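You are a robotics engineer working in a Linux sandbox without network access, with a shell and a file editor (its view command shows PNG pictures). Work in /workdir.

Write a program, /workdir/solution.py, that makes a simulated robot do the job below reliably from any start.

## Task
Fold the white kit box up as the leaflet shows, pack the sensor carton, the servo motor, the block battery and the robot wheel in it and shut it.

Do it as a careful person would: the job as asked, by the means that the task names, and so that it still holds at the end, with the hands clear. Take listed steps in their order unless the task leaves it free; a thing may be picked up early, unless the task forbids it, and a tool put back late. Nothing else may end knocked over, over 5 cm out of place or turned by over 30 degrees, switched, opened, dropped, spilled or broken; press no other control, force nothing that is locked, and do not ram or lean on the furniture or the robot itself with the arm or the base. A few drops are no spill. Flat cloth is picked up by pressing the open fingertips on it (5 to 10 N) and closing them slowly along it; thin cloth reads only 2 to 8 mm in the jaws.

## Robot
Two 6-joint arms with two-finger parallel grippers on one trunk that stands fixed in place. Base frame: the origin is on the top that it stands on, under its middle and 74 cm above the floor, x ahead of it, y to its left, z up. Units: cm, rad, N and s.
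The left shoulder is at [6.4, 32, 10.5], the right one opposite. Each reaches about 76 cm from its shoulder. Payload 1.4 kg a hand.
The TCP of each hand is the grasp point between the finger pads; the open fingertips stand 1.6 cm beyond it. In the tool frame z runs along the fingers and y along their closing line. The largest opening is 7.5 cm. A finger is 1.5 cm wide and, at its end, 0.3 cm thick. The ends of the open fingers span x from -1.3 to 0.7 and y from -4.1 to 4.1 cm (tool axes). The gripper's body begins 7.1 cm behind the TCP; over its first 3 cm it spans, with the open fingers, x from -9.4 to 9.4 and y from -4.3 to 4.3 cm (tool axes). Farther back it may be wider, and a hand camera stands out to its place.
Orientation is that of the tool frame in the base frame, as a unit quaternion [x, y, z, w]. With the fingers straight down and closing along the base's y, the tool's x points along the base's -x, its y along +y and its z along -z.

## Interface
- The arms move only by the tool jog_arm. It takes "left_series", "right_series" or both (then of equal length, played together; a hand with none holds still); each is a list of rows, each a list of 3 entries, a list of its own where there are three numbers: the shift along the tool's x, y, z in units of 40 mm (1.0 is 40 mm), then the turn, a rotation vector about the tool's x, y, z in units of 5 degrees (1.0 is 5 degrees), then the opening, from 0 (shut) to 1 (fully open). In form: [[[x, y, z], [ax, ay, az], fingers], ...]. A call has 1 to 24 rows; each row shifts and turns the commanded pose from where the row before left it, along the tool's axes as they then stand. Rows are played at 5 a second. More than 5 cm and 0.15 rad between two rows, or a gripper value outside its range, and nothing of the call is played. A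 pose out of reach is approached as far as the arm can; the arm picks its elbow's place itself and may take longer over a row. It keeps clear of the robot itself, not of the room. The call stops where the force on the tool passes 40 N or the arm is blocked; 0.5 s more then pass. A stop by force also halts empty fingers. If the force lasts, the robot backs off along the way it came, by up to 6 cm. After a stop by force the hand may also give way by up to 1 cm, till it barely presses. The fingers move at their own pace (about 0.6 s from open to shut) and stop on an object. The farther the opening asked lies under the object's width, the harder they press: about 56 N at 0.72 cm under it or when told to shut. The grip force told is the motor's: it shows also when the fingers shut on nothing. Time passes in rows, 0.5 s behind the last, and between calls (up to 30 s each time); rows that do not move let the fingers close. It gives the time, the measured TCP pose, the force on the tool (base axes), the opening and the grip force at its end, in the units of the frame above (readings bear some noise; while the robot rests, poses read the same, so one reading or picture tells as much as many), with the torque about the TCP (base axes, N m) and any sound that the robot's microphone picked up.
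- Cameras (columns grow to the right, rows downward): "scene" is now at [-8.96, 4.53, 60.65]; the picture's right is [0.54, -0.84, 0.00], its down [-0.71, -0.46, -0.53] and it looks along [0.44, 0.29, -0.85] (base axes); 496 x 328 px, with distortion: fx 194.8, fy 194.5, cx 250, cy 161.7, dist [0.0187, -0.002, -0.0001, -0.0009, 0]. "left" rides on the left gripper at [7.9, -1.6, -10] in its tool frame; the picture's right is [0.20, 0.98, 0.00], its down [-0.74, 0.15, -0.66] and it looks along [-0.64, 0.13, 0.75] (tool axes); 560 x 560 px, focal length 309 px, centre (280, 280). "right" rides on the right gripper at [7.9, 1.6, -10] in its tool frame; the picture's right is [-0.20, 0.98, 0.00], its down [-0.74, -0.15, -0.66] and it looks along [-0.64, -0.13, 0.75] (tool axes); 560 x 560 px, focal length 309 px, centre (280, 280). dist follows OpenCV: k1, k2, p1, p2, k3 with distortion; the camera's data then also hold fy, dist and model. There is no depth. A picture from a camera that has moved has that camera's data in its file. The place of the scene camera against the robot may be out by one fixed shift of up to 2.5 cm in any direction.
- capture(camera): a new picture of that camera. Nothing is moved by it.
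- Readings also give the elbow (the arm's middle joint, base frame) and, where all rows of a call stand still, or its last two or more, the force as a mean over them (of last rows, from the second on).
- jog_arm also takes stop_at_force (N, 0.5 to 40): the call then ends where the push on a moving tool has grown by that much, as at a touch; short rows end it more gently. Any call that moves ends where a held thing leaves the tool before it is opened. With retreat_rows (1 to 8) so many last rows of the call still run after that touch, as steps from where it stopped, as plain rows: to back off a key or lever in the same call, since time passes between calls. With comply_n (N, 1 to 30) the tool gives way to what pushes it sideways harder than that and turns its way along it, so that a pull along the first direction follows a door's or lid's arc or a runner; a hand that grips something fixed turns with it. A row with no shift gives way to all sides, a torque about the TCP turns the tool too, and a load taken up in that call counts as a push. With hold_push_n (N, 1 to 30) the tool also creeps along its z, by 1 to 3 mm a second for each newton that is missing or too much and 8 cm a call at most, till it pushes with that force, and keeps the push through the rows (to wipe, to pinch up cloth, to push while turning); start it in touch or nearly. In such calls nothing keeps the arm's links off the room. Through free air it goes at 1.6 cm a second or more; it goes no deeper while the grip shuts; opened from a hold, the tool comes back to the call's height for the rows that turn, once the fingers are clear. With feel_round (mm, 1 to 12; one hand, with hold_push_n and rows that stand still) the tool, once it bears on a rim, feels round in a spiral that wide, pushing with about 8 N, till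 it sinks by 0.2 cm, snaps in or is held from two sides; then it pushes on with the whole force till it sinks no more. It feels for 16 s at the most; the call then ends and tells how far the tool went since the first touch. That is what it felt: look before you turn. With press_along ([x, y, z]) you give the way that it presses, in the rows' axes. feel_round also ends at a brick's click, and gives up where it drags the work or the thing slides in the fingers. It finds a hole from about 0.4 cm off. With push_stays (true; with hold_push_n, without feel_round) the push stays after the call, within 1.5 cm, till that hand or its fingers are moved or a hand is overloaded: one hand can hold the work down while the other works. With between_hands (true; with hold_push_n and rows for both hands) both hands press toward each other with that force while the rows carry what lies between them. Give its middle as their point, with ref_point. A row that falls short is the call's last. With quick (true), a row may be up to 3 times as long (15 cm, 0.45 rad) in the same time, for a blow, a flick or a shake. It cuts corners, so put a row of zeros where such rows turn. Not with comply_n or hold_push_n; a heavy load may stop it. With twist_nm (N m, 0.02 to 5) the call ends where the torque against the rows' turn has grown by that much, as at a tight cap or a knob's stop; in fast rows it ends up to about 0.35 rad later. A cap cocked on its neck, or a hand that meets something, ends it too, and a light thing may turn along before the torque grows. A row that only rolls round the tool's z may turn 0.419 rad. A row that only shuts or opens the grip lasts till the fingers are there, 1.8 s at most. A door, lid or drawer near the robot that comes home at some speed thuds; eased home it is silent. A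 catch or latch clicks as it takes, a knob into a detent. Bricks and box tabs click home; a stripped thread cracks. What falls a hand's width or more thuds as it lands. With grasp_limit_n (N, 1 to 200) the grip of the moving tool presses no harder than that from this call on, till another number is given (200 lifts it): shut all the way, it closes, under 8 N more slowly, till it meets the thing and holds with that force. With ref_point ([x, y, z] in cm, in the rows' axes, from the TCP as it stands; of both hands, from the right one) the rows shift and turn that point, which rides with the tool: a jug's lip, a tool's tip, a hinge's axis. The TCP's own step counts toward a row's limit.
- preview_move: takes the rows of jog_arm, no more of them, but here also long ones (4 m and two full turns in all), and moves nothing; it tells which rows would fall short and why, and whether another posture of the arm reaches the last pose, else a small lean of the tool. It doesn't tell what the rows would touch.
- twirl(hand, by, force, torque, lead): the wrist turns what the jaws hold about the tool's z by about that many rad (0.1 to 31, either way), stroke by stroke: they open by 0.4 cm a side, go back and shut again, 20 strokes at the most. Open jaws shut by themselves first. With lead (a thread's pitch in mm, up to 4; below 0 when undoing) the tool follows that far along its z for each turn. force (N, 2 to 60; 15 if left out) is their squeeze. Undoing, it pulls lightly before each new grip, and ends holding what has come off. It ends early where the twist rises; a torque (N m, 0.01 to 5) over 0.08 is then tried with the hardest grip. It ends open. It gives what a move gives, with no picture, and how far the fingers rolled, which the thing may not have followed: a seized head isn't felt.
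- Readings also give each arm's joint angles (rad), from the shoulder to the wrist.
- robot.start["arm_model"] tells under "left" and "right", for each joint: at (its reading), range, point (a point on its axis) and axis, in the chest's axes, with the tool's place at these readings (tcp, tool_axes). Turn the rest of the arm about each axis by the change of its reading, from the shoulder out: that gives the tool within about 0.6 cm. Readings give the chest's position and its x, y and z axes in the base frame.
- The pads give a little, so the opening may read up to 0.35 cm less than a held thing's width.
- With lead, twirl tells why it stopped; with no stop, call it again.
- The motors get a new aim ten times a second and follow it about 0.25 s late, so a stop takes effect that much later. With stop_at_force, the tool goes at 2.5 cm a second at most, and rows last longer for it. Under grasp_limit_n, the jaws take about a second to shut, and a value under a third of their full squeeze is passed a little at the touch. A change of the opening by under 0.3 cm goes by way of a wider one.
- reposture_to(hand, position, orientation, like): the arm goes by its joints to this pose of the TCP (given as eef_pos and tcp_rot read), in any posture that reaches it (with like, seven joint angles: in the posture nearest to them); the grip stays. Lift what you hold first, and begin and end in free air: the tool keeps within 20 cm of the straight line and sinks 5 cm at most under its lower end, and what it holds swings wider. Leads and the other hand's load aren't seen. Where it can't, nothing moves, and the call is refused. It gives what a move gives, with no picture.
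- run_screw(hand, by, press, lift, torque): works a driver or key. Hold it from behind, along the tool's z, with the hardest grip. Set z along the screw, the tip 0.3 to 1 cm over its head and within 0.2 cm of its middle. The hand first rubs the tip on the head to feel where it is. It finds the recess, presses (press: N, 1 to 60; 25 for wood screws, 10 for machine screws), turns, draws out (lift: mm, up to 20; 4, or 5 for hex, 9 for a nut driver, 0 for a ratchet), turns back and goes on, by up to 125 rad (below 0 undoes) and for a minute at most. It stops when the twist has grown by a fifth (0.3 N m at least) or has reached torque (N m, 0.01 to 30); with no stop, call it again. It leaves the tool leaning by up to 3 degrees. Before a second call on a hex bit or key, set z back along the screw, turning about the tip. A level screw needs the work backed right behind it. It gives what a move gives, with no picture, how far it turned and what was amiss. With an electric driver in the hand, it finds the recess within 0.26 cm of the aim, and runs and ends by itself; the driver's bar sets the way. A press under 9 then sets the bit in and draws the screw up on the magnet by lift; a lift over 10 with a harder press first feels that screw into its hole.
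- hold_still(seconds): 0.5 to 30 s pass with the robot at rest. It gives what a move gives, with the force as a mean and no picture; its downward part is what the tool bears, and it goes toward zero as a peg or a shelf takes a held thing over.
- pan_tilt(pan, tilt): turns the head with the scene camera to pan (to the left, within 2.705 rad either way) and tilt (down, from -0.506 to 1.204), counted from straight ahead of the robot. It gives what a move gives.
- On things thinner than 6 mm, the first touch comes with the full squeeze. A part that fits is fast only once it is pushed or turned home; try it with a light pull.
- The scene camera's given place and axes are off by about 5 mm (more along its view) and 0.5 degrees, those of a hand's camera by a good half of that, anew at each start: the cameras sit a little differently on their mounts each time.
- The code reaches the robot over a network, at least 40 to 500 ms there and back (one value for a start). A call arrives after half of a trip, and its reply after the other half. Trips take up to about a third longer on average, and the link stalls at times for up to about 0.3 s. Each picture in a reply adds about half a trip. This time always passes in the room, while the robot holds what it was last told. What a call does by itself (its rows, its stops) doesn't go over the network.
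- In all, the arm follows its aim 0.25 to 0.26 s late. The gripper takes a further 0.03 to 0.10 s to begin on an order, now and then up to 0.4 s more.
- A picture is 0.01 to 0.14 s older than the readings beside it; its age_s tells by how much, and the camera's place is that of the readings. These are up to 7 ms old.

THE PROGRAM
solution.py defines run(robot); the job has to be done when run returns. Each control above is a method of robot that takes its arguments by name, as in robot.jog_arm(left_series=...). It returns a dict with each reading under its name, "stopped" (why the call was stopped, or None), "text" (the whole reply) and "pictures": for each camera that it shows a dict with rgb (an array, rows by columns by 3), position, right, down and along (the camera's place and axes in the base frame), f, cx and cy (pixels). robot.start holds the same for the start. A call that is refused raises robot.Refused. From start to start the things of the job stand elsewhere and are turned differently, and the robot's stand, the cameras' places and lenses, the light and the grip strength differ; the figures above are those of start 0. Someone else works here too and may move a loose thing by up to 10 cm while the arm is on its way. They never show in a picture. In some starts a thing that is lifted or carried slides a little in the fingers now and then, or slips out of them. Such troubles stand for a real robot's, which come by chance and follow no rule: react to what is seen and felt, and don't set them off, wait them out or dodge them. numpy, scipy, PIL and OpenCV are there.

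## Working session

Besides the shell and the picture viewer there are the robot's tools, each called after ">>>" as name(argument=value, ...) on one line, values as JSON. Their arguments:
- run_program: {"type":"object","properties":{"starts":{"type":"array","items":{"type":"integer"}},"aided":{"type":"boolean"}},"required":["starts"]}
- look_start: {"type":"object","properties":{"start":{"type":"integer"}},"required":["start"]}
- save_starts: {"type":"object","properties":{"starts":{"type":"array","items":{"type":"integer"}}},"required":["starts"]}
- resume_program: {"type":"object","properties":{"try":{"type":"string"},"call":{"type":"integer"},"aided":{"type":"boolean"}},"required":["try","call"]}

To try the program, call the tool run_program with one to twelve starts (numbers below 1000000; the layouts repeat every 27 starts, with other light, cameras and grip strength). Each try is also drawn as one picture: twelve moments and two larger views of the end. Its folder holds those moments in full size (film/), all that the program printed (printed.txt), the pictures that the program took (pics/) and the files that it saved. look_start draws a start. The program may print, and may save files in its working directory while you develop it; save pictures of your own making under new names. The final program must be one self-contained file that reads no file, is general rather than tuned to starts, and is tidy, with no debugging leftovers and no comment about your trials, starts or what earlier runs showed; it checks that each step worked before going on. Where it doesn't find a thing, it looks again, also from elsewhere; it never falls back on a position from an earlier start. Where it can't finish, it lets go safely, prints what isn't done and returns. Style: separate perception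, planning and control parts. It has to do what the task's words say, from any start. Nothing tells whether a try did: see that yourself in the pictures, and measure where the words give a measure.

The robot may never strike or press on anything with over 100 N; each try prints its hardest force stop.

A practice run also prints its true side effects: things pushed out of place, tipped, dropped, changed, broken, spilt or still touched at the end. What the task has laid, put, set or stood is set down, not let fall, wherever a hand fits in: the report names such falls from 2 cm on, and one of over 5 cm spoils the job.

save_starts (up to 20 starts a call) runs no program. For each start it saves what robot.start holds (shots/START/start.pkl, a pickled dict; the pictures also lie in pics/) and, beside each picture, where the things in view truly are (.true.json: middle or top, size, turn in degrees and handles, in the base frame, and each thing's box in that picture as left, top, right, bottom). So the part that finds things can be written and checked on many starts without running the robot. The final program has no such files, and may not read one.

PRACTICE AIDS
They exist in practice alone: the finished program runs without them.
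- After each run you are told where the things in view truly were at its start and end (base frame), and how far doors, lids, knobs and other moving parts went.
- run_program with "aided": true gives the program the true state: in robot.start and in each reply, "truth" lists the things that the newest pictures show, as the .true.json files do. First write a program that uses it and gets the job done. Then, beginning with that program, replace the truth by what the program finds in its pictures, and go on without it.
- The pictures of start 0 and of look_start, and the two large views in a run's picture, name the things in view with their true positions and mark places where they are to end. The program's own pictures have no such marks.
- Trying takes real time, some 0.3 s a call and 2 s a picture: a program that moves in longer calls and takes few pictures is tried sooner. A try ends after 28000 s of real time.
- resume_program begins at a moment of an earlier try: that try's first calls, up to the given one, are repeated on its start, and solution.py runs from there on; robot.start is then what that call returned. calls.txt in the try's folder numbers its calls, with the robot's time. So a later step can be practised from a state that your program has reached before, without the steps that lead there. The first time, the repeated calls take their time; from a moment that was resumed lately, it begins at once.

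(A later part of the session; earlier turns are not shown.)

View /workdir/view/a.png

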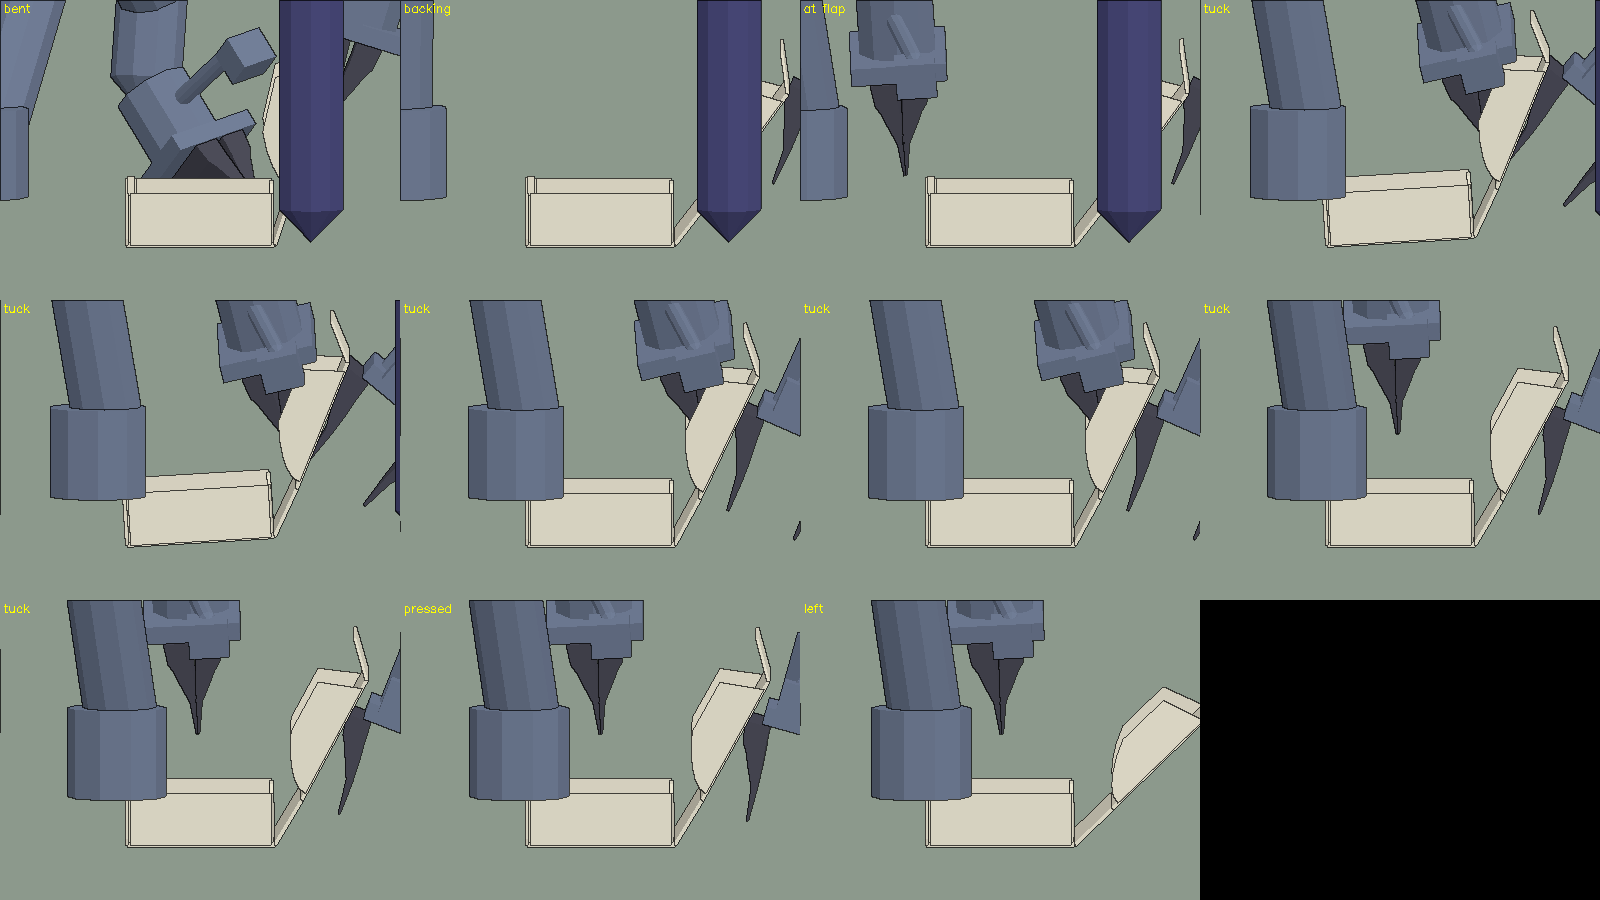

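```bash
cd /workdir; cat > /tmp/p8.py <<'EOF'
def main(d):
    d.park_both(); d.CONTACTS=0.8
    t=LidShut(d.angles,'lid'); hand,(arc,)=d.begin(t); print(d.sim.contacts()); o=OTHER[hand]; print(d.arms.aim[o],d.arms.joints(o),d.sim.d.ctrl[d.sim.ua[o]:][:6],d.sim.force(o))
EOF
python3 mim/go.py exp/p7.py,/tmp/p8.py | cut -c1-900; grep -n "LO\|HI" dev/kin.py | head -4
```

```text
--- {} None
holds   t8 [ 2.7 -7.3  5.3] F[  1.   1. -19.] w-0.13 FW=90 WT=90 IW=90 BW=40 FL=42 S+=91 fe+=90 be+=88 W+=100 S-=91 fe-=90 be-=88 W-=100 box [-0.2  0.1 -0. ] [ 0.  0. -0.] | l side/l f1 0 3
ready   t12 [0.9 r 180 0.0 30 0] hold [ 4.2  -8.15] lean 47 BW=43 | 
{('table', 'bottom'): 0.6, ('table', 'left finger1 2'): 7.4, ('table', 'left finger1 3'): 7.4, ('block battery', 'bottom'): 0.3, ('left side', 'left finger1 0'): 0.3}
[0.36 0.76 1.58 1.06 1.03 0.87] [0.38 0.7  1.55 1.09 0.93 0.88] [0.36 0.76 1.58 1.06 1.03 0.87] [ 0.74 -3.18 13.06]
5:LO = np.array([-2.583, -1.536, 0.035, -1.536, 0.035, -2.059])
6:HI = np.array([3.019, 2.059, 3.054, 1.536, 3.107, 2.059])
47:    margin = min((q - LO).min(), (HI - q).min(), (UPPER + FORE - d) / 8)
```

```bash
cd /workdir; cat > /tmp/p8.py <<'EOF'
def main(d):
    d.park_both(); d.CONTACTS=0.8
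    t=LidShut(d.angles,'lid'); hand,(arc,)=d.begin(t); o=OTHER[hand]; p,R=d.sim.true_tool(o); s=d.on_box([d.holding[o]])[0]
    print(p,s.tcp,'\n',R,'\n',s.axes,'\n',p+R@[-9.2,1.9,-4.4],s.tcp+s.axes@[-9.2,1.9,-4.4],d.arms.goal[o])
    for i in range(d.sim.d.ncon):
        c=d.sim.d.contact[i]
        if 'finger' in d.sim.m.geom(c.geom2).name: print(c.pos*100,c.dist)
EOF
python3 mim/go.py exp/p7.py,/tmp/p8.py | cut -c1-900|tail -12
```

```text
ready   t12 [0.9 r 180 0.0 30 0] hold [ 4.2  -8.15] lean 47 BW=43 | 
[34.43  5.21  2.22] [32.95  3.82  6.31] 
 [[-0.73 -0.58 -0.36]
 [-0.38  0.78 -0.5 ]
 [ 0.57 -0.23 -0.79]] 
 [[-0.65 -0.65 -0.4 ]
 [-0.33  0.72 -0.61]
 [ 0.68 -0.26 -0.68]] 
 [41.6  12.36 -0.01] [39.45 10.96  2.51] [0.36 0.66 1.53 1.18 0.78 0.88]
[41.64 12.31 -0.  ] -1.5049508837461367e-06
[41.64 12.31 -0.  ] -1.504231946766743e-06
[33.25  4.27  1.33] -9.411940699138354e-07
```

```bash
cd /workdir; cat > /tmp/p8.py <<'EOF'
def main(d):
    d.park_both(); d.CONTACTS=0.8
    t=LidShut(d.angles,'lid'); w,(hand,opt,hold)=d.planner.choose(t); o=OTHER[hand]; W=way_into(hold); d.fly(o,W[0])
    for s in through(W,1.5): d.follow(o,[s]); d.note('in',o)
    for i in range(3): d.arms.wait(1); d.note('wait',o)
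EOF
python3 mim/go.py exp/p7.py,/tmp/p8.py | cut -c1-200|tail -10
```

```text
in      t9 [ 3.4 -8.3  6.4] F[-1.  0. -0.] w-0.12  | 
in      t9 [ 3.4 -7.   6.2] F[-1. -0. -0.] w-0.12  | 
in      t10 [ 3.3 -7.   5.4] F[-2.  0. -1.] w-0.12  | l side/l f1 0 1
in      t11 [ 3.  -7.1  5.4] F[-0.  1. -5.] w-0.12  | l side/l f1 0 2
in      t12 [ 2.7 -7.2  5.3] F[  1.   1. -10.] w-0.12 BW=41 | l side/l f1 0 3
in      t13 [ 2.6 -7.3  5.3] F[  1.   1. -14.] w-0.12  | l side/l f1 0 4
in      t13 [ 2.6 -7.4  5.3] F[  1.   1. -19.] w-0.13  box [-0.4  0.2 -0. ] [-0.  0.  0.] | l side/l f1 0 24
wait    t14 [ 2.6 -7.4  5.2] F[  1.   1. -19.] w-0.13  box [-0.5  0.3 -0. ] [-0.  0.  0.] | 
wait    t15 [ 4.2 -8.1  1.6] F[  0.   2. -11.] w-0.13  box [-0.7  0.7 -0. ] [0. 0. 1.] | 
wait    t16 [ 4.4 -7.8  1. ] F[ 1.  1. -8.] w-0.12  box [-0.7  0.8 -0. ] [0. 0. 1.] | l side/l f1 0 1
```

```bash
cd /workdir; python3 -c "import mujoco; print(mujoco.__version__)"; sed -i 's|impratio="10"/>|impratio="10"><flag multiccd="enable"/></option>|' mim/sim.py; python3 mim/go.py exp/p7.py,/tmp/p8.py | cut -c1-200|tail -5;  sed -i 's|<default><geom solref=".004 1" solimp=".99 .999 .0005"/>|<default><geom solref=".008 1" solimp=".99 .999 .0005"/>|' mim/sim.py; python3 mim/go.py exp/p7.py,/tmp/p8.py | cut -c1-200|tail -5
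```

```text
3.10.0
in      t13 [ 2.6 -7.3  5.3] F[  1.   1. -14.] w-0.12  | l side/l f1 0 4
in      t13 [ 2.6 -7.4  5.3] F[  1.   1. -19.] w-0.13  box [-0.4  0.2 -0. ] [-0.  0.  0.] | l side/l f1 0 24
wait    t14 [ 2.6 -7.4  5.2] F[  1.   1. -19.] w-0.13  box [-0.5  0.3 -0. ] [-0.  0.  0.] | 
wait    t15 [ 4.2 -8.1  1.6] F[  0.   2. -11.] w-0.13  box [-0.7  0.7 -0. ] [0. 0. 1.] | 
wait    t16 [ 4.4 -7.8  1. ] F[ 1.  1. -8.] w-0.12  box [-0.7  0.8 -0. ] [0. 0. 1.] | l side/l f1 0 1
in      t13 [ 3.2 -7.   5.3] F[ -1.   0. -15.] w-0.12  | l side/l f1 0 20
in      t13 [ 3.2 -7.   5.3] F[ -1.   1. -19.] w-0.12  | l side/l f1 0 3
wait    t14 [ 3.2 -7.   5.3] F[ -1.   1. -19.] w-0.12  | l side/l f1 0 26
wait    t15 [ 3.3 -7.   5.3] F[ -1.   1. -19.] w-0.12  | l side/l f1 0 26
wait    t16 [ 3.3 -7.   5.3] F[ -2.   1. -19.] w-0.12  | l side/l f1 0 3
```

```bash
cd /workdir; python3 mim/go.py exp/p7.py | cut -c1-330 | tail -n +3
```

```text
ready   t12 [0.9 r 180 0.0 30 0] hold [ 4.2  -8.15] lean 47  | l side/l f1 0 3
bent    t20 [-0.3  1.6  9.7] F[ 2.  1. -4.] w-0.12 BW=73 LID=11 be+=90 S-=92 be-=90 box [ 9.9  1.4 -0. ] [-0.  0. -4.] | lid/r f1 3 1
backing t29 [-5.5  0.5  3.6] F[ 2.  0. -1.] w6.30 BW=53 LID=6 box [11.8  0.6 -0. ] [-0.  0.  3.] | 
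at flap t35 [ 8.6 -0.1  6. ] F[ 0. -0. -0.] w-0.12  | 
tuck    t39 [-2.9 -0.2  5.1] F[1. 0. 1.] w6.29 BW=61 box [10.   0.1  0. ] [-0.  0.  1.] | 
tuck    t39 [ 1.  -1.6  7.3] F[-1.  0. -0.] w-0.12  box [10.   0.1  0. ] [-0.  0.  1.] | 
tuck    t42 [-3.4  0.1  1.4] F[ 1.  0. -2.] w6.29 LID=7 box [10.5 -0.3 -0. ] [-0.  0.  3.] | 
tuck    t42 [ 0.9 -1.8  7.6] F[-1.  0.  1.] w-0.12  box [10.5 -0.3 -0. ] [-0.  0.  3.] | 
tuck    t44 [-4.4  0.3  1.2] F[-3. -0. -1.] w6.28 BW=59 box [10.5 -0.3 -0. ] [-0.  0.  3.] | 
tuck    t44 [11.2 -0.1  9.7] F[0. 1. 2.] w-0.12  box [10.5 -0.3 -0. ] [-0.  0.  3.] | 
pressed t46 [-5.   0.3  0.9] F[-0.  0. -8.] w6.27  box [10.7 -0.4 -0. ] [-0.  0.  4.] | 
left    t49 [-14.1  -0.2   7.3] F[-1.  1.  1.] w7.50 BW=47 LID=5 box [10.9 -0.3 -0. ] [0. 0. 3.] | 
flap max 92.0 {'back wall': 47, 'lid': 5, 'lid flap': 43}
```

```bash
cd /workdir; sed -i 's|s.d=d=mujoco.MjData(m)$|m.dof_armature[:6]=[.3]*3+[2e-3]*3; s.d=d=mujoco.MjData(m); mujoco.mj_setConst(m,d)|' mim/sim.py; python3 mim/go.py exp/p7.py,/tmp/p8.py | cut -c1-200|tail -4; python3 mim/go.py exp/p7.py | cut -c1-330 | tail -n +3 | head -3
```

```text
in      t13 [ 3.2 -7.   5.3] F[ -1.   1. -19.] w-0.12  | l side/l f1 0 26, l front ear/wall top 1
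wait    t14 [ 3.2 -7.1  5.3] F[ -1.   1. -19.] w-0.12  | l side/l f1 0 10
wait    t15 [ 3.2 -7.1  5.3] F[ -1.   1. -19.] w-0.12  | l side/l f1 0 27
wait    t16 [ 3.2 -7.1  5.3] F[ -1.   1. -19.] w-0.12  | l side/l f1 0 26, l front ear/wall top 2
ready   t12 [0.9 r 180 0.0 30 0] hold [ 4.2  -8.15] lean 47  | l side/l f1 0 28
bent    t20 [-1.5  2.6  9.3] F[ 3. -1. -4.] w-0.12 BW=90 LID=25 be+=90 be-=90 box [ 3.5  1.6 -0. ] [  0.   0. -22.] | r back ear/back wall 3, l side/l f1 0 25, l front ear/wall top 1, l back ear/back wall 3, lid/r f1 0 3, lid/r f1 2 2
backing t29 [-5.6  0.5  3.6] F[ 2.  0. -1.] w6.30 BW=54 LID=8 box [10.9  0.8 -0. ] [0. 0. 2.] | 
```

```bash
cd /workdir; cat >> exp/p7.py <<'EOF'
_note=Dev.note
def note(d,tag,hand=None):
    if tag in('holds','bent'): d.sim.m.dof_frictionloss[:6]=np.array([8,8,0,0,0,.8])*(tag=='holds'); d.sim.m.dof_damping[:6]=np.array([2000,2000,0,0,0,50])*(tag=='holds')
    if tag not in('holds',) and (ARG is None or tag in ARG): _note(d,tag,hand)
Dev.note=note
EOF
python3 mim/go.py exp/p7.py | cut -c1-330 | tail -n +3
```

```text
bent    t20 [-0.9  1.8  9.6] F[ 3.  0. -5.] w-0.12 BW=90 LID=50 be+=90 be-=90 box [ 0.1  0.3 -0. ] [-0.  0. -1.] | r back ear/back wall 2, l side/l f1 0 31, l back ear/back wall 4, lid/r f1 0 3
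backing t29 [-5.4  0.7  3.8] F[ 2. -0. -2.] w6.30 BW=55 LID=27 box [ 7.6 -0.2 -0. ] [ 0.  0. -4.] | 
at flap t34 [ 8.6 -0.1  6. ] F[-0. -0. -0.] w-0.12  | 
tuck    t38 [-3.1 -0.4  5.2] F[ 1. -0.  2.] w6.29 LID=22 FL=40 box [ 9.8 -0.3 -0. ] [-0.  0. -1.] HITS {('left rail', 'lid flap'): 0.6} | lid/r f1 0 1
tuck    t38 [ 1.2 -1.3  7.1] F[-1.  0. -0.] w-0.12  box [ 9.8 -0.3 -0. ] [-0.  0. -1.] | lid/r f1 0 1
tuck    t42 [-3.7 -0.3  1.8] F[ 1.  0. -2.] w6.30 BW=53 box [10.  -0.2 -0. ] [ 0. -0. -0.] HITS {('left rail', 'lid flap'): 0.9} | 
tuck    t42 [ 0.9 -1.7  7.5] F[-1.  0.  1.] w-0.12  box [10.  -0.2 -0. ] [ 0. -0. -0.] | 
tuck    t43 [-5.6  0.5  1.2] F[-1. -0. -0.] w6.30  box [10.  -0.2 -0. ] [ 0.  0. -0.] HITS {('left rail', 'lid flap'): 0.4} | 
tuck    t43 [11.2 -0.1  9.8] F[0. 1. 2.] w-0.12  box [10.  -0.2 -0. ] [ 0.  0. -0.] | 
pressed t45 [-5.8  0.6  0.8] F[-0. -0. -7.] w6.29  box [10.  -0.2 -0. ] [ 0.  0. -0.] | 
left    t48 [-14.1  -0.2   7.3] F[-1.  0.  1.] w7.50 LID=26 box [10.  -0.2 -0. ] [ 0.  0. -0.] | 
flap max 92.0 {'back wall': 54, 'lid': 26, 'lid flap': 40}
```

```bash
cd /workdir; cat > /tmp/p9.py <<'EOF'
_f=Dev.follow
def follow(d,hand,stops,g=None):
    if d.arms.reading['time']<19 or d.arms.reading['time']>40 or hand=='left': return _f(d,hand,stops,g)
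    d.note('before',hand)
    for i in range(0,len(stops),3): _f(d,hand,stops[i:i+3]); d.note('tuck',hand)
    raise SystemError
Dev.follow=follow
EOF
python3 mim/go.py exp/p7.py,/tmp/p9.py 2>&1| cut -c1-230 | tail -n +3 | head -14
```

```text
    self.follow(hand, between(arc[-1], lower[0], 0.5) + backing)
    ~~~~~~~~~~~^^^^^^^^^^^^^^^^^^^^^^^^^^^^^^^^^^^^^^^^^^^^^^^^^
  File "/tmp/mimsrc.py", line 3050, in follow
    raise SystemError
SystemError
--- {} None
ready   t12 [0.9 r 180 0.0 30 0] hold [ 4.2  -8.15] lean 47 FW=90 WT=90 IW=90 BW=41 FL=42 S+=89 fe+=90 be+=88 W+=100 S-=89 fe-=90 be-=88 W-=100 | l side/l f1 0 27, l front ear/wall top 1
bent    t20 [-0.9  1.8  9.6] F[ 3.  0. -5.] w-0.12 BW=90 LID=50 be+=90 be-=90 box [ 0.1  0.3 -0. ] [-0.  0. -1.] | r back ear/back wall 2, l side/l f1 0 31, l back ear/back wall 4, lid/r f1 0 3
before  t25 [-0.5  1.7  9.6] F[ 2.  0. -4.] w-0.12 LID=43 box [ 1.9  0.3 -0. ] [-0.  0. -5.] | lid/r f1 0 2
tuck    t26 [-1.7  1.7  8.6] F[ 1. -1. -1.] w1.50  box [ 2.2  0.3 -0. ] [ 0.  0. -5.] | lid/r f1 0 2
tuck    t27 [-2.8  1.5  7.5] F[ 1. -1. -2.] w3.00 LID=41 box [ 2.7  0.3 -0. ] [ 0.  0. -6.] | lid/r f1 0 3
tuck    t28 [-3.8  1.3  6.3] F[ 1. -1. -2.] w4.50 LID=39 box [ 3.3  0.2 -0. ] [ 0.  0. -6.] | lid/r f1 0 3
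tuck    t30 [-5.   0.9  4.9] F[ 1. -1. -1.] w6.00 BW=58 LID=28 box [ 7.6 -0.3  0. ] [ 0. -0. -5.] | 
tuck    t31 [-5.9  0.3  3.5] F[ 0. -0.  1.] w7.50 BW=54 box [ 7.9 -0.3 -0. ] [ 0.  0. -5.] | 
```

```bash
cd /workdir; cat > /tmp/e4.py <<'EOF'
import sys; sys.path.insert(0,'/workdir/tools')
from ed import *
P='/workdir/src/c_shapes.py'
sub(P,"HELD_TILL, BITES = 143, ((20, 85, 105, 125, 143, 180), (2.2, 5, 5, 2.4, 3, 2.5))","HELD_TILL, BITES = 154, ((20, 85, 105, 125, 143, 154), (2.2, 5, 5, 2.4, 3, 3.5))")
sub(P,"for u in (1.5, 3, 4.2)]","for u in (4.7, 5.5)]")
sub(P,"np.linspace(self.start, min(end, self.HELD_TILL), 8)","np.linspace(self.start, end, 8)")
EOF
python3 /tmp/e4.py;  python3 tools/map.py shut "(-120,-90,-60,-30,30,60,90,120,150)"; python3 mim/go.py exp/p7.py | cut -c1-330 | tail -n +3
```

```text
x=18|24|30|36; y= (0, 7, 14)
-120 2 2 . | 2 2 . | 1 0 . | 3 . . | 
 -90 0 . . | 0 0 . | 0 0 0 | 4 3 3 | 
 -60 . . . | 0 . . | 1 1 . | 0 1 1 | 
 -30 . . . | . . . | 0 0 . | 0 0 . | 
  30 . . . | . . . | 0 0 . | 0 2 3 | 
  60 . . . | 0 . . | 1 2 0 | 0 0 0 | 
  90 0 2 . | 0 0 . | 0 2 2 | 4 3 1 | 
 120 2 3 0 | 2 1 0 | 1 0 0 | 3 3 0 | 
 150 . 1 . | . . . | . . . | . . . | 
21.806171417236328Traceback (most recent call last):
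  File "/tmp/mimsrc.py", line 2720, in shut_lid
    hand, (arc,) = self.begin(task)
                   ~~~~~~~~~~^^^^^^
  File "/tmp/mimsrc.py", line 2546, in begin
    raise Changed('the hands do not reach it')
Changed: the hands do not reach it
```

```bash
cd /workdir; cat > /tmp/e5.py <<'EOF'
import sys; sys.path.insert(0,'/workdir/tools')
from ed import *
P='/workdir/src/c_shapes.py'
cut(P,"    A flat panel is pressed with the fingertips, the top of a standing wall","        spots, point = [(HALF_LENGTH - 0.55",'''    The fingertips press on a flat panel or on a corner of the latched front, the sloping backs of the fingers on the loose wall top.
    """
    if name in CORNERS:
        spots, point = [(HALF_LENGTH - 0.3, name[1] * v, WALL + CARD) for v in (5.8, 6.8)], fingertip(0, 0)
        axes = [hanging(level(yaw), lean) for lean in leans((15, 25, 35), (-12, 0, 12), name[1] * Y) for yaw in range(0, 360, 30)]
        costs = [0.4 * abs(a[0, 1]) + abs(a[0, 2]) for a in axes]
    elif name == 'wall top':
''')
sub(P,"""HOLD_SPOTS = {""","""CORNERS = ('corner', 1), ('corner', -1)
HOLD_SPOTS = {""")
sub(P,"""    if abs(places[..., 1]).min() > HALF_WIDTH - 0.1:
        return [2.5 * outward + 4.5 * Z, 2.5 * outward + 1.1 * Z, 0 * outward + 0.9 * Z]
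""","")
sub(P,"self.hold_on = WALLS if self.start","self.hold_on = CORNERS if self.start")
sub(P,"holds a side down has","holds a corner down has")
sub(P,"hold_on, hold_force, options, backed, least_worth, touching, hands = (), 20, (),","hold_on, hold_force, options, backed, least_worth, touching, hands = (), -20 * Z, (),")
sub(P,"hold_force, end = 14, 162","hold_force, end = -14 * Z, 162")
sub(P,"crosswise = ('bottom',), 22, -0.7","crosswise = ('bottom',), -22 * Z, -0.7")
sub(P,"('wall top',), 26, WALLS","('wall top',), -26 * Z, WALLS")
sub(P,"hold_on, hold_force = ('bottom',), 22","hold_on, hold_force = ('bottom',), -22 * Z")
sub(P,"    hold_clears, least_worth = LID_PARTS, -0.9\n","    hold_force, hold_clears, least_worth = -22 * Z - 4 * X, LID_PARTS, -0.8\n")
P='/workdir/src/c_zplanner.py'
sub(P,"-task.hold_force * Z","task.hold_force",2)
P='/workdir/src/e_job.py'
sub(P,"""            self.glide(hand, way_into(stop)[1:])
            self.note('holds', hand)
            if self.arms.lag_and_give(hand, *self.on_box([stop]))[0][2] > 1.5:
                raise Blocked('the holding hand has slipped off')
""","""            self.glide(hand, way_into(stop)[1:-2])
            if stop.place[2] > 1:
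                self.arms.settle(hand)
            self.glide(hand, way_into(stop)[-2:])
            self.note('holds', hand)
            self.check_hold(hand, stop)
""")
sub(P,"""    def let_go(self, hand):""","""    def check_hold(self, hand, stop):
        if self.arms.lag_and_give(hand, *self.on_box([stop]))[0][2] > 1.5:
            raise Blocked(f'the {hand} hand has slipped off')

    def let_go(self, hand):""")
EOF
python3 /tmp/e5.py; grep -n "hold_force" src/*.py | cut -c1-120;  python3 tools/map.py shut "(-150,-120,-90,-60,-30,0,30,60,90,120,150)"; python3 mim/go.py exp/p7.py | cut -c1-330 | tail -n +2
```

```text
src/c_shapes.py:114:    hold_on, hold_force, options, backed, least_worth, touching, hands = (), -20 * Z, (), (), -0.6, 
src/c_shapes.py:258:    hold_force, end = -14 * Z, 162
src/c_shapes.py:295:    hold_on, hold_force, least_worth, crosswise = ('bottom',), -22 * Z, -0.7, True
src/c_shapes.py:346:    hold_on, hold_force, hold_clears = ('wall top',), -26 * Z, WALLS + BACK_EARS
src/c_shapes.py:367:    hold_on, hold_force = ('bottom',), -22 * Z
src/c_shapes.py:439:    hold_force, hold_clears, least_worth = -22 * Z - 4 * X, LID_PARTS, -0.8
src/c_zplanner.py:68:        q, margin = self.reach(hand, tcp, axes, task.hold_force)
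src/c_zplanner.py:101:                    best = total.max(), (hand, option, Stop(places[i], axes[i], 0.0, points[i], ta
x=18|24|30|36; y= (0, 7, 14)
-150 . . . | . . . | . . . | . . . | 
-120 4 3 . | 3 4 . | 2 1 . | 3 . . | 
 -90 0 . . | 0 . . | 1 0 0 | 4 3 3 | 
 -60 . . . | 3 . . | 2 0 . | 2 . . | 
 -30 . . . | . . . | 3 1 . | 5 4 . | 
   0 . . . | . . . | . . . | . . . | 
  30 . . . | . . . | 3 4 . | 5 5 5 | 
  60 . . . | 3 0 . | 2 5 4 | 2 4 5 | 
  90 0 2 0 | 0 2 0 | 1 3 3 | 4 3 0 | 
 120 4 5 1 | 3 2 2 | 2 1 1 | 3 3 2 | 
 150 . 3 . | . . . | . . . | . . . | 
18.34880256652832Traceback (most recent call last):
  File "/tmp/mimsrc.py", line 2723, in shut_lid
    hand, (arc,) = self.begin(task)
                   ~~~~~~~~~~^^^^^^
  File "/tmp/mimsrc.py", line 2549, in begin
    raise Changed('the hands do not reach it')
Changed: the hands do not reach it
```

```bash
cd /workdir; cat > /tmp/e6.py <<'EOF'
import sys; sys.path.insert(0,'/workdir/tools')
from ed import *
P='/workdir/src/c_shapes.py'
sub(P,"154, ((20, 85, 105, 125, 143, 154), (2.2, 5, 5, 2.4, 3, 3.5))","154, ((20, 85, 105, 154), (2.2, 5, 5, 6.3))")
sub(P,"-np.interp(total, (70, 130), (out, 20)) * X","-np.interp(total, (70, 110), (out, 30)) * X")
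sub(P,"""        stop, plumb = super().at(total, option, **how), np.interp(total, (120, 138), (0, 1))
        return stop.but(force=(1 - plumb) * stop.force - plumb * 1.5 * np.linalg.norm(stop.force) * Z)
""","""        stop = super().at(total, option, **how)
        return stop.but(force=stop.force * np.interp(total, (90, 120, 154), (1, 1.5, 1)) - np.linalg.norm(stop.force) * np.interp(total, (120, 154), (0, 1)) * Z)
""")
EOF
python3 /tmp/e6.py;  python3 tools/map.py shut "(-150,-120,-90,-60,-30,0,30,60,90,120,150)"; python3 mim/go.py exp/p7.py | cut -c1-330 | tail -n +2
```

```text
x=18|24|30|36; y= (0, 7, 14)
-150 . . . | . . . | . . . | . . . | 
-120 3 3 . | 3 3 . | 2 1 . | 4 . . | 
 -90 2 . . | 1 . . | 2 0 0 | 4 3 4 | 
 -60 . . . | 3 . . | 4 2 . | 2 0 . | 
 -30 . . . | . . . | 4 2 . | 5 4 . | 
   0 . . . | . . . | . . . | . . . | 
  30 . . . | . . . | 4 3 . | 5 6 5 | 
  60 . . . | 3 1 . | 4 5 5 | 2 5 5 | 
  90 2 1 0 | 1 2 1 | 2 3 1 | 4 4 2 | 
 120 3 4 2 | 3 2 2 | 2 1 1 | 4 4 4 | 
 150 . 3 . | . . . | . . . | . . . | 
15.598974704742432Traceback (most recent call last):
  File "/tmp/mimsrc.py", line 2723, in shut_lid
    hand, (arc,) = self.begin(task)
                   ~~~~~~~~~~^^^^^^
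  File "/tmp/mimsrc.py", line 2549, in begin
    raise Changed('the hands do not reach it')
Changed: the hands do not reach it
```

```bash
cd /workdir; cat > /tmp/w2.py <<'EOF'
import sys; sys.path.insert(0,'/workdir/tools')
from map import *
from selfcol import NAMES
T=tasks('shut')[0]; E=Estimate(); P=Planner(E,Room(E)); E.angles=dict(T.angles)
for pose in ([24,0,90],[24,7,60],[30,0,90],[24,0,120],[24,14,90]):
    E.x[36:]=[*pose[:2],np.radians(pose[2])]; print(pose)
    ways=P.ways(T); w=ways[0]; print([(round(float(w[0]),1),w[1],w[2]) for w in ways[:3]],'seq %.1f'%P.choose(T.sequel(w[1],w[2]))[0])
    value,places,axes,points,(held,sizes)=P.holds(OTHER[w[1]],T); c,r=w[3]; sw=c[:,12:-1].reshape(-1,3),np.tile(r[12:-1],len(c)); g=mutual_clearance((held,sizes),sw)
    print(len(value),'best',value[:3].round(1),g[:3].round(1))
    for i in np.argsort(-g)[:2]:
        D=np.linalg.norm(held[i][:,None]-sw[0],axis=2)-sizes[:,None]-sw[1]; a,b=np.unravel_index(D.argmin(),D.shape); n=len(r)-13
        print('   gap %.1f val %.1f'%(g[i],value[i]),places[i],(-axes[i][:,2]).round(2),(-axes[i][:,0]).round(1),a//n,NAMES[12+a%n],b//n,len(c),NAMES[12+b%n])
    v,ch=P.choose(T); print('  ->',round(v-1.5,1),ch and (ch[1],ch[2].place,-ch[2].axes[:,2].round(2)))
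EOF
python3 /tmp/w2.py
```

```text
[24, 0, 90]
[(0.9, 'right', (180, 0.0, 30, 0)), (0.5, 'right', (180, 3.0, 30, 0)), (0.5, 'right', (180, -3.0, 30, 0))] seq 1.5
2 best [-0.3 -0.5] [3.2 6.9]
   gap 6.9 val -0.5 [ 6.36 -6.8   4.99] [ 0.21 -0.26  0.94] [-0.  -1.  -0.3] 1 h10 0 12 f7
   gap 3.2 val -0.3 [ 6.36 -6.8   4.99] [ 0.21 -0.26  0.94] [ 0.5 -0.8 -0.3] 1 h10 0 12 f6
  -> -1.1 ((180, 0.0, 30, 0), array([ 6.36, -6.8 ,  4.99]), array([ 0.21, -0.26,  0.94]))
[24, 7, 60]
[(0.9, 'right', (0, 0.0, 30, 0)), (0.5, 'right', (0, 0.0, 30, -18)), (0.5, 'right', (0, -3.0, 30, 0))] seq 1.5
1 best [-0.4] [3.8]
   gap 3.8 val -0.4 [6.36 6.8  4.99] [-0.2   0.57  0.8 ] [-0.8  0.4 -0.5] 0 w0 8 12 f6
  -> -1.0 ((0, 0.0, 30, 0), array([6.36, 6.8 , 4.99]), array([-0.2 ,  0.57,  0.8 ]))
[30, 0, 90]
[(0.9, 'right', (180, 0.0, 30, 0)), (0.5, 'right', (180, 0.0, 30, 18)), (0.5, 'right', (180, 3.0, 30, 0))] seq 1.5
7 best [ 0.2  0.1 -0.2] [0.7 0.8 4.4]
   gap 4.4 val -0.2 [6.36 6.8  4.99] [0.21 0.26 0.94] [-0.   1.  -0.3] 0 w0 0 12 h10
   gap 4.4 val -0.4 [6.36 5.8  4.99] [0.2  0.42 0.89] [-0.   0.9 -0.4] 0 w0 0 12 h10
  -> -0.8 ((180, 0.0, 30, 0), array([6.36, 6.8 , 4.99]), array([0.21, 0.26, 0.94]))
[24, 0, 120]
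[(0.5, 'right', (180, 0.0, 30, 18)), (0.1, 'right', (180, -3.0, 30, 18)), (0.1, 'right', (180, 3.0, 30, 18))] seq 1.5
24 best [0.7 0.6 0.5] [3.3 7.8 7.8]
   gap 7.8 val 0.6 [ 6.36 -6.8   4.99] [ 0.2  -0.57  0.8 ] [-0.1 -0.8 -0.6] 0 h10 0 12 h1
   gap 7.8 val 0.4 [ 6.36 -5.8   4.99] [ 0.2  -0.57  0.8 ] [-0.1 -0.8 -0.6] 0 h10 0 12 h1
  -> -0.4 ((180, 0.0, 30, 18), array([ 6.36, -6.8 ,  4.99]), array([ 0.2 , -0.57,  0.8 ]))
[24, 14, 90]
[(0.9, 'right', (180, 0.0, 30, 0)), (0.5, 'right', (180, 0.0, 30, 18)), (0.5, 'right', (180, 3.0, 30, 0))] seq 1.5
3 best [-0.3 -0.4 -0.5] [3.4 7.2 6.8]
   gap 7.2 val -0.4 [ 6.36 -6.8   4.99] [ 0.21 -0.26  0.94] [-0.  -1.  -0.3] 1 h10 0 12 f6
   gap 6.8 val -0.5 [ 6.36 -6.8   4.99] [ 0.21 -0.26  0.94] [-0.5 -0.9 -0.1] 0 h5 0 12 f6
  -> -1.0 ((180, 0.0, 30, 0), array([ 6.36, -6.8 ,  4.99]), array([ 0.21, -0.26,  0.94]))
```

```bash
cd /workdir; sed -i "s/for v in (-6.2, -5, -3.5, 3.5, 5, 6.2)\]/for v in (-7, -6.2, -5, -3.5, 3.5, 5, 6.2, 7)]/" src/c_shapes.py; sed -i "s/self.hold_on = CORNERS if/self.hold_on = ('wall top',) if/" src/c_shapes.py;  python3 tools/map.py shut "(-120,-90,-60,-30,30,60,90,120,150)"; sed -i "s/self.hold_on = ('wall top',) if/self.hold_on = CORNERS if/; s/leans((15, 25, 35), (-12, 0, 12), name\[1\] \* Y)/[a * X + b * name[1] * Y for a in (0, 12, 24) for b in (8, 16, 25, 35, 43)]/" src/c_shapes.py; python3 tools/map.py shut "(-120,-90,-60,-30,30,60,90,120,150)"
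```

```text
x=18|24|30|36; y= (0, 7, 14)
-120 1 1 . | 1 1 . | 1 1 . | 1 . . | 
 -90 2 . . | 2 0 . | 1 . . | 1 1 0 | 
 -60 . . . | 0 . . | 2 1 . | 1 1 . | 
 -30 . . . | . . . | 1 0 . | 2 2 . | 
  30 . . . | . . . | 1 0 . | 2 2 1 | 
  60 . . . | 0 1 . | 2 2 2 | 1 2 2 | 
  90 2 1 0 | 2 1 1 | 1 1 0 | 1 1 1 | 
 120 1 2 1 | 1 1 1 | 1 1 1 | 1 1 1 | 
 150 . 0 . | . . . | . . . | . . . | 
19.541532039642334
x=18|24|30|36; y= (0, 7, 14)
-120 4 4 . | 3 3 . | 3 3 . | 4 . . | 
 -90 4 . . | 3 0 . | 3 2 1 | 5 4 4 | 
 -60 . . . | 3 . . | 4 3 . | 3 3 1 | 
 -30 . . . | . . . | 4 3 . | 5 5 . | 
  30 . . . | . . . | 4 3 . | 5 6 5 | 
  60 . 0 0 | 3 2 0 | 4 5 5 | 3 5 5 | 
  90 4 2 1 | 3 2 2 | 3 3 0 | 5 5 3 | 
 120 4 4 2 | 3 3 2 | 3 2 2 | 4 4 4 | 
 150 . 3 . | . . . | . . . | . . . | 
18.194717407226562
```

```bash
cd /workdir; sed -i "s/for v in (-7, -6.2, -5, -3.5, 3.5, 5, 6.2, 7)\]/for v in (-6.2, -5, -3.5, 3.5, 5, 6.2)]/; s/-22 \* Z - 4 \* X, LID_PARTS, -0.8/-22 * Z - 4 * X, LID_PARTS, -0.6/" src/c_shapes.py; sed -i "s/^    if tag in('holds','bent')/    if 0 and tag in('holds','bent')/" exp/p7.py; python3 mim/go.py exp/p7.py | cut -c1-330 | tail -n +2
```

```text
ready   t13 [1.2 r 180 0.0 30 0] hold [ 6.36 -6.8 ] lean 29 FW=90 WT=90 IW=90 BW=43 FL=43 S+=89 fe+=90 be+=88 W+=100 S-=89 fe-=90 be-=88 W-=100 box [-0.3 -0.3 -0. ] [-0.  0.  2.] | r front ear/front wall 3, l front ear/front wall 3, wall top/l f-1 0 36
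bent    t21 [-3.2  4.6  6. ] F[ 4. -1. -3.] w-0.12 BW=90 LID=16 be+=90 be-=90 box [ 2.4 -0.4 -0. ] [ -0.   0. -17.] HITS {('right rail', 'lid flap'): 8.4, ('right rail', 'lid'): 2.0} | r front ear/front wall 5, r back ear/back wall 4, l front ear/front wall 5, l back ear/back wall 4, wall top/l f1 0 16, wall top/l f-1 0 23, r ra
backing t30 [-5.4  0.4  3.7] F[ 1.  0. -1.] w6.30 BW=58 LID=3 box [10.8 -0.5 -0. ] [-0.  0. -0.] HITS {('right rail', 'lid'): 2.3, ('right rail', 'lid flap'): 0.3} | 
at flap t36 [ 8.6 -0.1  6. ] F[-0. -0. -0.] w-0.12  | 
tuck    t40 [-2.9 -0.2  5.1] F[1. 0. 1.] w6.29 BW=64 box [ 9.8 -0.  -0. ] [-0.  0.  1.] | 
tuck    t40 [ 0.9 -1.6  7.4] F[-1.  0. -0.] w-0.12  box [ 9.8 -0.  -0. ] [-0.  0.  1.] | 
tuck    t43 [-3.5  0.1  1.4] F[ 1.  0. -2.] w6.29  box [10.  -0.1 -0. ] [-0.  0.  1.] | 
tuck    t43 [ 0.7 -1.8  7.6] F[-1.  0.  0.] w-0.12  box [10.  -0.1 -0. ] [-0.  0.  1.] | 
tuck    t44 [-4.4  0.4  1.2] F[-3. -0. -0.] w6.28 BW=62 box [10.  -0.1 -0. ] [-0.  0.  1.] | 
tuck    t44 [11.2 -0.1  9.7] F[0. 1. 2.] w-0.12  box [10.  -0.1 -0. ] [-0.  0.  1.] | 
pressed t46 [-5.1  0.4  0.9] F[-0.  0. -7.] w6.27  box [10.1 -0.2 -0. ] [-0.  0.  1.] | 
left    t49 [-14.1  -0.2   7.3] F[-1.  1.  1.] w7.50 BW=50 box [10.1 -0.1 -0. ] [0. 0. 1.] | 
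flap max 92.0 {'back wall': 50, 'lid': 2, 'lid flap': 43}
```

```bash
cd /workdir; cat > /tmp/p8.py <<'EOF'
import mujoco
def main(d):
    d.park_both(); d.CONTACTS=0.8; m=d.sim.m
    if ARG: exec(ARG)
    t=LidShut(d.angles,'lid'); w,(hand,opt,hold)=d.planner.choose(t); o=OTHER[hand]; W=way_into(hold); d.fly(o,W[0]); d.follow(o,through(W,1.5)); d.arms.wait(1)
    out=[]
    for i in range(30):
        mujoco.mj_step(d.sim.m,d.sim.d); C=d.sim.contacts(); out.append('%.0f/%.0f/%d'%(sum(f for k,f in C.items() if 'finger' in k[1]),C.get(('table','bottom'),0),sum(m.geom(c.geom1).name=='table' and m.geom(c.geom2).name=='bottom' for c in d.sim.d.contact)))
    print(*out)
EOF
python3 mim/go.py exp/p7.py,/tmp/p8.py "" "arg='m.opt.impratio=1'" | cut -c1-400
```

```text
--- {} None
31/30/2 30/27/1 33/30/2 8/13/3 31/31/2 34/31/2 32/30/2 31/28/2 8/11/3 31/31/2 30/29/2 33/30/2 8/12/3 31/31/2 34/31/2 33/30/2 32/29/2 8/11/3 32/31/2 30/28/1 33/30/2 8/13/3 33/32/2 31/30/2 33/30/2 8/12/3 34/33/2 34/31/2 30/29/2 32/29/2
--- {} m.opt.impratio=1
40/37/2 35/33/2 31/28/2 27/25/2 0/4/3 10/13/3 32/32/2 0/2/2 32/29/1 12/19/3 36/35/2 32/31/2 29/27/2 0/4/3 10/14/3 34/34/2 32/30/2 29/27/2 27/25/2 0/3/3 10/14/3 30/30/2 29/28/2 0/1/2 2/5/3 0/3/2 0/3/3 0/2/3 0/2/3 0/2/3
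```

```bash
cd /workdir; python3 - <<'EOF'
import sys; sys.path.insert(0,'/workdir/tools')
from ed import *
sub('mim/sim.py',"            if n=='inner wall':\n","""            if n in('bottom','back wall','lid','left side','right side','wall top'):
                a,b=np.min(poly,0),np.max(poly,0); g=f'<geom name="{n}" class="card" type="box" size="{S_(np.r_[(b-a)/2,.15]/100)}" pos="{S_(np.r_[(a+b)/2-o[:2],0]/100)}"/>'
            if n=='inner wall':
""")
EOF
python3 mim/go.py exp/p7.py,/tmp/p8.py | cut -c1-300;python3 mim/go.py exp/p7.py | cut -c1-330 | tail -n +2 | head -3
```

```text
--- {} None
26/27/3 26/27/3 26/27/3 26/27/3 26/27/3 26/27/3 26/27/3 26/27/3 26/27/3 26/27/3 26/27/3 26/27/3 26/27/3 26/27/3 26/27/3 26/27/3 26/27/3 26/27/3 26/27/3 26/27/3 26/27/3 26/27/3 26/27/3 26/27/3 26/27/3 26/27/3 26/27/3 26/27/3 26/27/3 26/27/3
ready   t13 [1.2 r 180 0.0 30 0] hold [ 6.36 -6.8 ] lean 29 FW=90 WT=90 IW=90 BW=45 FL=42 S+=89 fe+=90 be+=88 W+=100 S-=89 fe-=90 be-=88 W-=100 | r front ear/front wall 1, l front ear/front wall 1, wall top/l f1 0 13, wall top/l f-1 0 13
bent    t21 [-1.1  3.1  7.9] F[ 3.  1. -8.] w-0.12 BW=90 LID=63 be+=90 be-=90 | r front ear/front wall 1, l front ear/front wall 1, wall top/l f1 0 13, wall top/l f-1 0 13, lid/r f-1 0 4
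backing t30 [-4.6  0.6  4.9] F[ 2. -0. -6.] w6.30 LID=73 | back wall/r back ear 2, back wall/l back ear 2, lid/r f1 0 5
```

```bash
cd /workdir; python3 - <<'EOF'
import sys; sys.path.insert(0,'/workdir/tools')
from ed import *
sub('src/c_shapes.py',"""        return push_on('lid', self.swung(total), (-23.63, v), X, np.interp(total, *self.BITES), axes, **how)
""","""        stop = push_on('lid', self.swung(total), (-23.63, v), X, np.interp(total, *self.BITES), axes, **how)
        return stop.shifted((v - stop.place[1]) * Y)
""")
EOF
python3 mim/go.py exp/p7.py | cut -c1-330 | tail -n +3
```

```text
bent    t21 [-1.1  0.   7.9] F[ 3. -0. -8.] w-0.12 BW=90 LID=62 be+=90 be-=90 | r front ear/front wall 1, l front ear/front wall 1, wall top/l f1 0 13, wall top/l f-1 0 13, lid/r f-1 0 4
backing t29 [-4.5  0.2  5. ] F[ 2.  0. -6.] w6.30 LID=71 | back wall/r back ear 2, back wall/l back ear 2, lid/r f1 0 4
at flap t34 [ 8.9 -0.   5.9] F[-0. -0. -0.] w-0.12  | lid/r f1 0 4
tuck    t38 [-4.4  0.1  5.7] F[10. -0. -6.] w6.33 BW=88 LID=64 FL=102 | back wall/r f-1 0 5, lid/r f1 0 9, lid flap/l f-1 0 7, lid flap/l f-1 2 3
tuck    t38 [5.5 0.  5.6] F[-9.  0.  1.] w-0.13  | back wall/r f-1 0 5, lid/r f1 0 9, lid flap/l f-1 0 7, lid flap/l f-1 2 3
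tuck    t41 [-4.1  0.1  4.4] F[  9.   0. -15.] w6.32 BW=86 LID=86 FL=90 | r back ear/r lid wing 1, l back ear/l lid wing 1, inner wall/lid flap 2, back wall/r f-1 0 4, lid/r f1 0 12, lid flap/l f-1 0 8
tuck    t41 [5.7 0.1 5.7] F[-9.  0.  3.] w-0.13  | r back ear/r lid wing 1, l back ear/l lid wing 1, inner wall/lid flap 2, back wall/r f-1 0 4, lid/r f1 0 12, lid flap/l f-1 0 8
tuck    t43 [-4.   0.1  3.7] F[ 1.  0. -9.] w6.32 LID=93 FL=84 | r back ear/r lid wing 1, l back ear/l lid wing 1, inner wall/lid flap 3, lid/r f1 0 5
tuck    t43 [11.2 -0.1  9.8] F[0. 1. 1.] w-0.12  | r back ear/r lid wing 1, l back ear/l lid wing 1, inner wall/lid flap 3, lid/r f1 0 5
pressed t45 [-4.1  0.1  3.6] F[  2.   0. -17.] w6.31 LID=96 FL=80 | inner wall/lid flap 4, lid/r f1 0 14
left    t48 [-14.1  -0.2   7.2] F[-0.  1.  1.] w7.50  | r back ear/r lid wing 2, l back ear/l lid wing 2, inner wall/lid flap 3
flap max 102.0 {'back wall': 87, 'lid': 96, 'lid flap': 80}
```

```bash
cd /workdir; python3 - <<'EOF'
import sys; sys.path.insert(0,'/workdir/tools')
from ed import *
sub('src/c_shapes.py',"self.ajar(-2, 90)","self.ajar(-0.5, 90)")
cut('src/c_shapes.py',"                *([at(*step) for step in leg]","\n\n\nclass FlapTuck","""                *([at(*step) for step in leg] for leg in self.course), [at(entered, 6, 11), at(entered, 3, 8), at(entered, 2, 7)],
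                through([at(entered, 2, 7), at(shut, 2, 7)], 0.2),
                through([at(shut, 2, 5), at(shut)], 0.2) + [free, free, free.shifted(3 * Z - 9 * X)]]""")
sub('src/e_job.py',"""        self.note('pressed', hand)
        self.arms.wait(15)
""","""        self.lean_on(hand, home[-1], 15)
        self.note('pressed', hand)
""")
sub('mim/sim.py',"s.crease()\n        s.off","s.My*=strong; s.crease()\n        s.off")
sub('mim/sim.py',"his=None,","his=None,strong=1.,")
sub('mim/sim.py',"s.hi=np.maximum(s.hi,s.d.qpos[s.ha]*(1+.15*min(1,seconds/15))); s.step(10)","s.step(int(50*seconds)-25)")
EOF
cat > /tmp/p10.py <<'EOF'
def main(d):
    d.park_both(); d.survey=lambda *a: None; global ARG; ARG=()
    t=LidShut(d.angles,'lid'); d.shut_lid(t); d.arms.wait(5); print('flap max',np.degrees(d.sim.hi[d.sim.hn.index('lid flap')]).round(), [round(d.sim.angles()[k]) for k in ('back wall','lid','lid flap')],d.choice[1:],((d.sim.true_box()[0]-d.E.origin)@d.E.heading).round(1),d.sim.hits)
EOF
(python3 mim/go.py exp/p7.py,/tmp/p10.py "" seed=1,err=.004 seed=2,err=.004,strong=1.25 seed=3,err=.004,strong=.8 seed=4,err=.005,fric=1.4 "seed=5,err=.004,angles={**ANG,'lid flap':28}" "seed=6,err=.004,angles={**ANG,'lid flap':52,'back wall':52,'lid':52}"  2>&1 | cut -c1-200 | grep -v ^--- > /tmp/o1 &
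for b in "(30,7,150),seed=7" "(20,4,210),seed=8" "(34,5,120),seed=9" "(22,2,-30),seed=10" "(34,-3,0),seed=11" "(34,0,60),seed=12" "(34,10,180),seed=13"; do python3 mim/go.py exp/p7.py,/tmp/p10.py "box=$b,items=items(${b%,seed*}),err=.004" 2>&1 | tail -1 | cut -c1-200; done; wait); cat /tmp/o1
```

```text
flap max 108.0 [54, 41, 58] ('right', (180, 0.0, 30, 0)) [ 0.2  0.  -0. ] {}
flap max 103.0 [87, 95, 82] ('right', (180, 0.0, 30, 18)) [ 0.1  0.  -0. ] {}
--- {'box': (34, 5, 120), 'seed': 9, 'items': {'sensor carton': (np.float64(37.332050807568876), np.float64(3.228718707889796), 120), 'servo motor': (np.float64(33.17512886940357), np.float64(0.828718
flap max 103.0 [87, 96, 80] ('left', (0, 0.0, 30, -18)) [ 0. -0. -0.] {}
flap max 102.0 [87, 96, 80] ('left', (0, 0.0, 30, 0)) [ 0. -0. -0.] {}
flap max 108.0 [53, 40, 58] ('left', (180, 3.0, 30, 0)) [ 0.1  0.  -0. ] {}
flap max 102.0 [87, 96, 80] ('right', (180, 0.0, 30, 0)) [ 0.1  0.  -0. ] {}
flap max 102.0 [87, 96, 81] ('right', (180, 0.0, 30, 0)) [ 0.1  0.  -0. ] {}
flap max 105.0 [87, 93, 84] ('right', (180, 0.0, 30, 0)) [ 1.1  0.2 -0. ] {('left cam', 'lid flap'): 8.4}
flap max 105.0 [55, 46, 54] ('right', (180, 0.0, 30, 0)) [ 3.1 -0.1 -0. ] {}
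flap max 110.0 [54, 43, 60] ('right', (180, 0.0, 30, 0)) [ 0.  0. -0.] {}
flap max 104.0 [87, 94, 83] ('right', (180, 0.0, 30, 0)) [ 0.2 -0.  -0. ] {}
flap max 103.0 [87, 95, 82] ('right', (180, 0.0, 30, 0)) [ 0.2  0.1 -0. ] {}
flap max 111.0 [54, 56, 54] ('right', (180, 0.0, 42, 0)) [ 0.  0. -0.] {}
```

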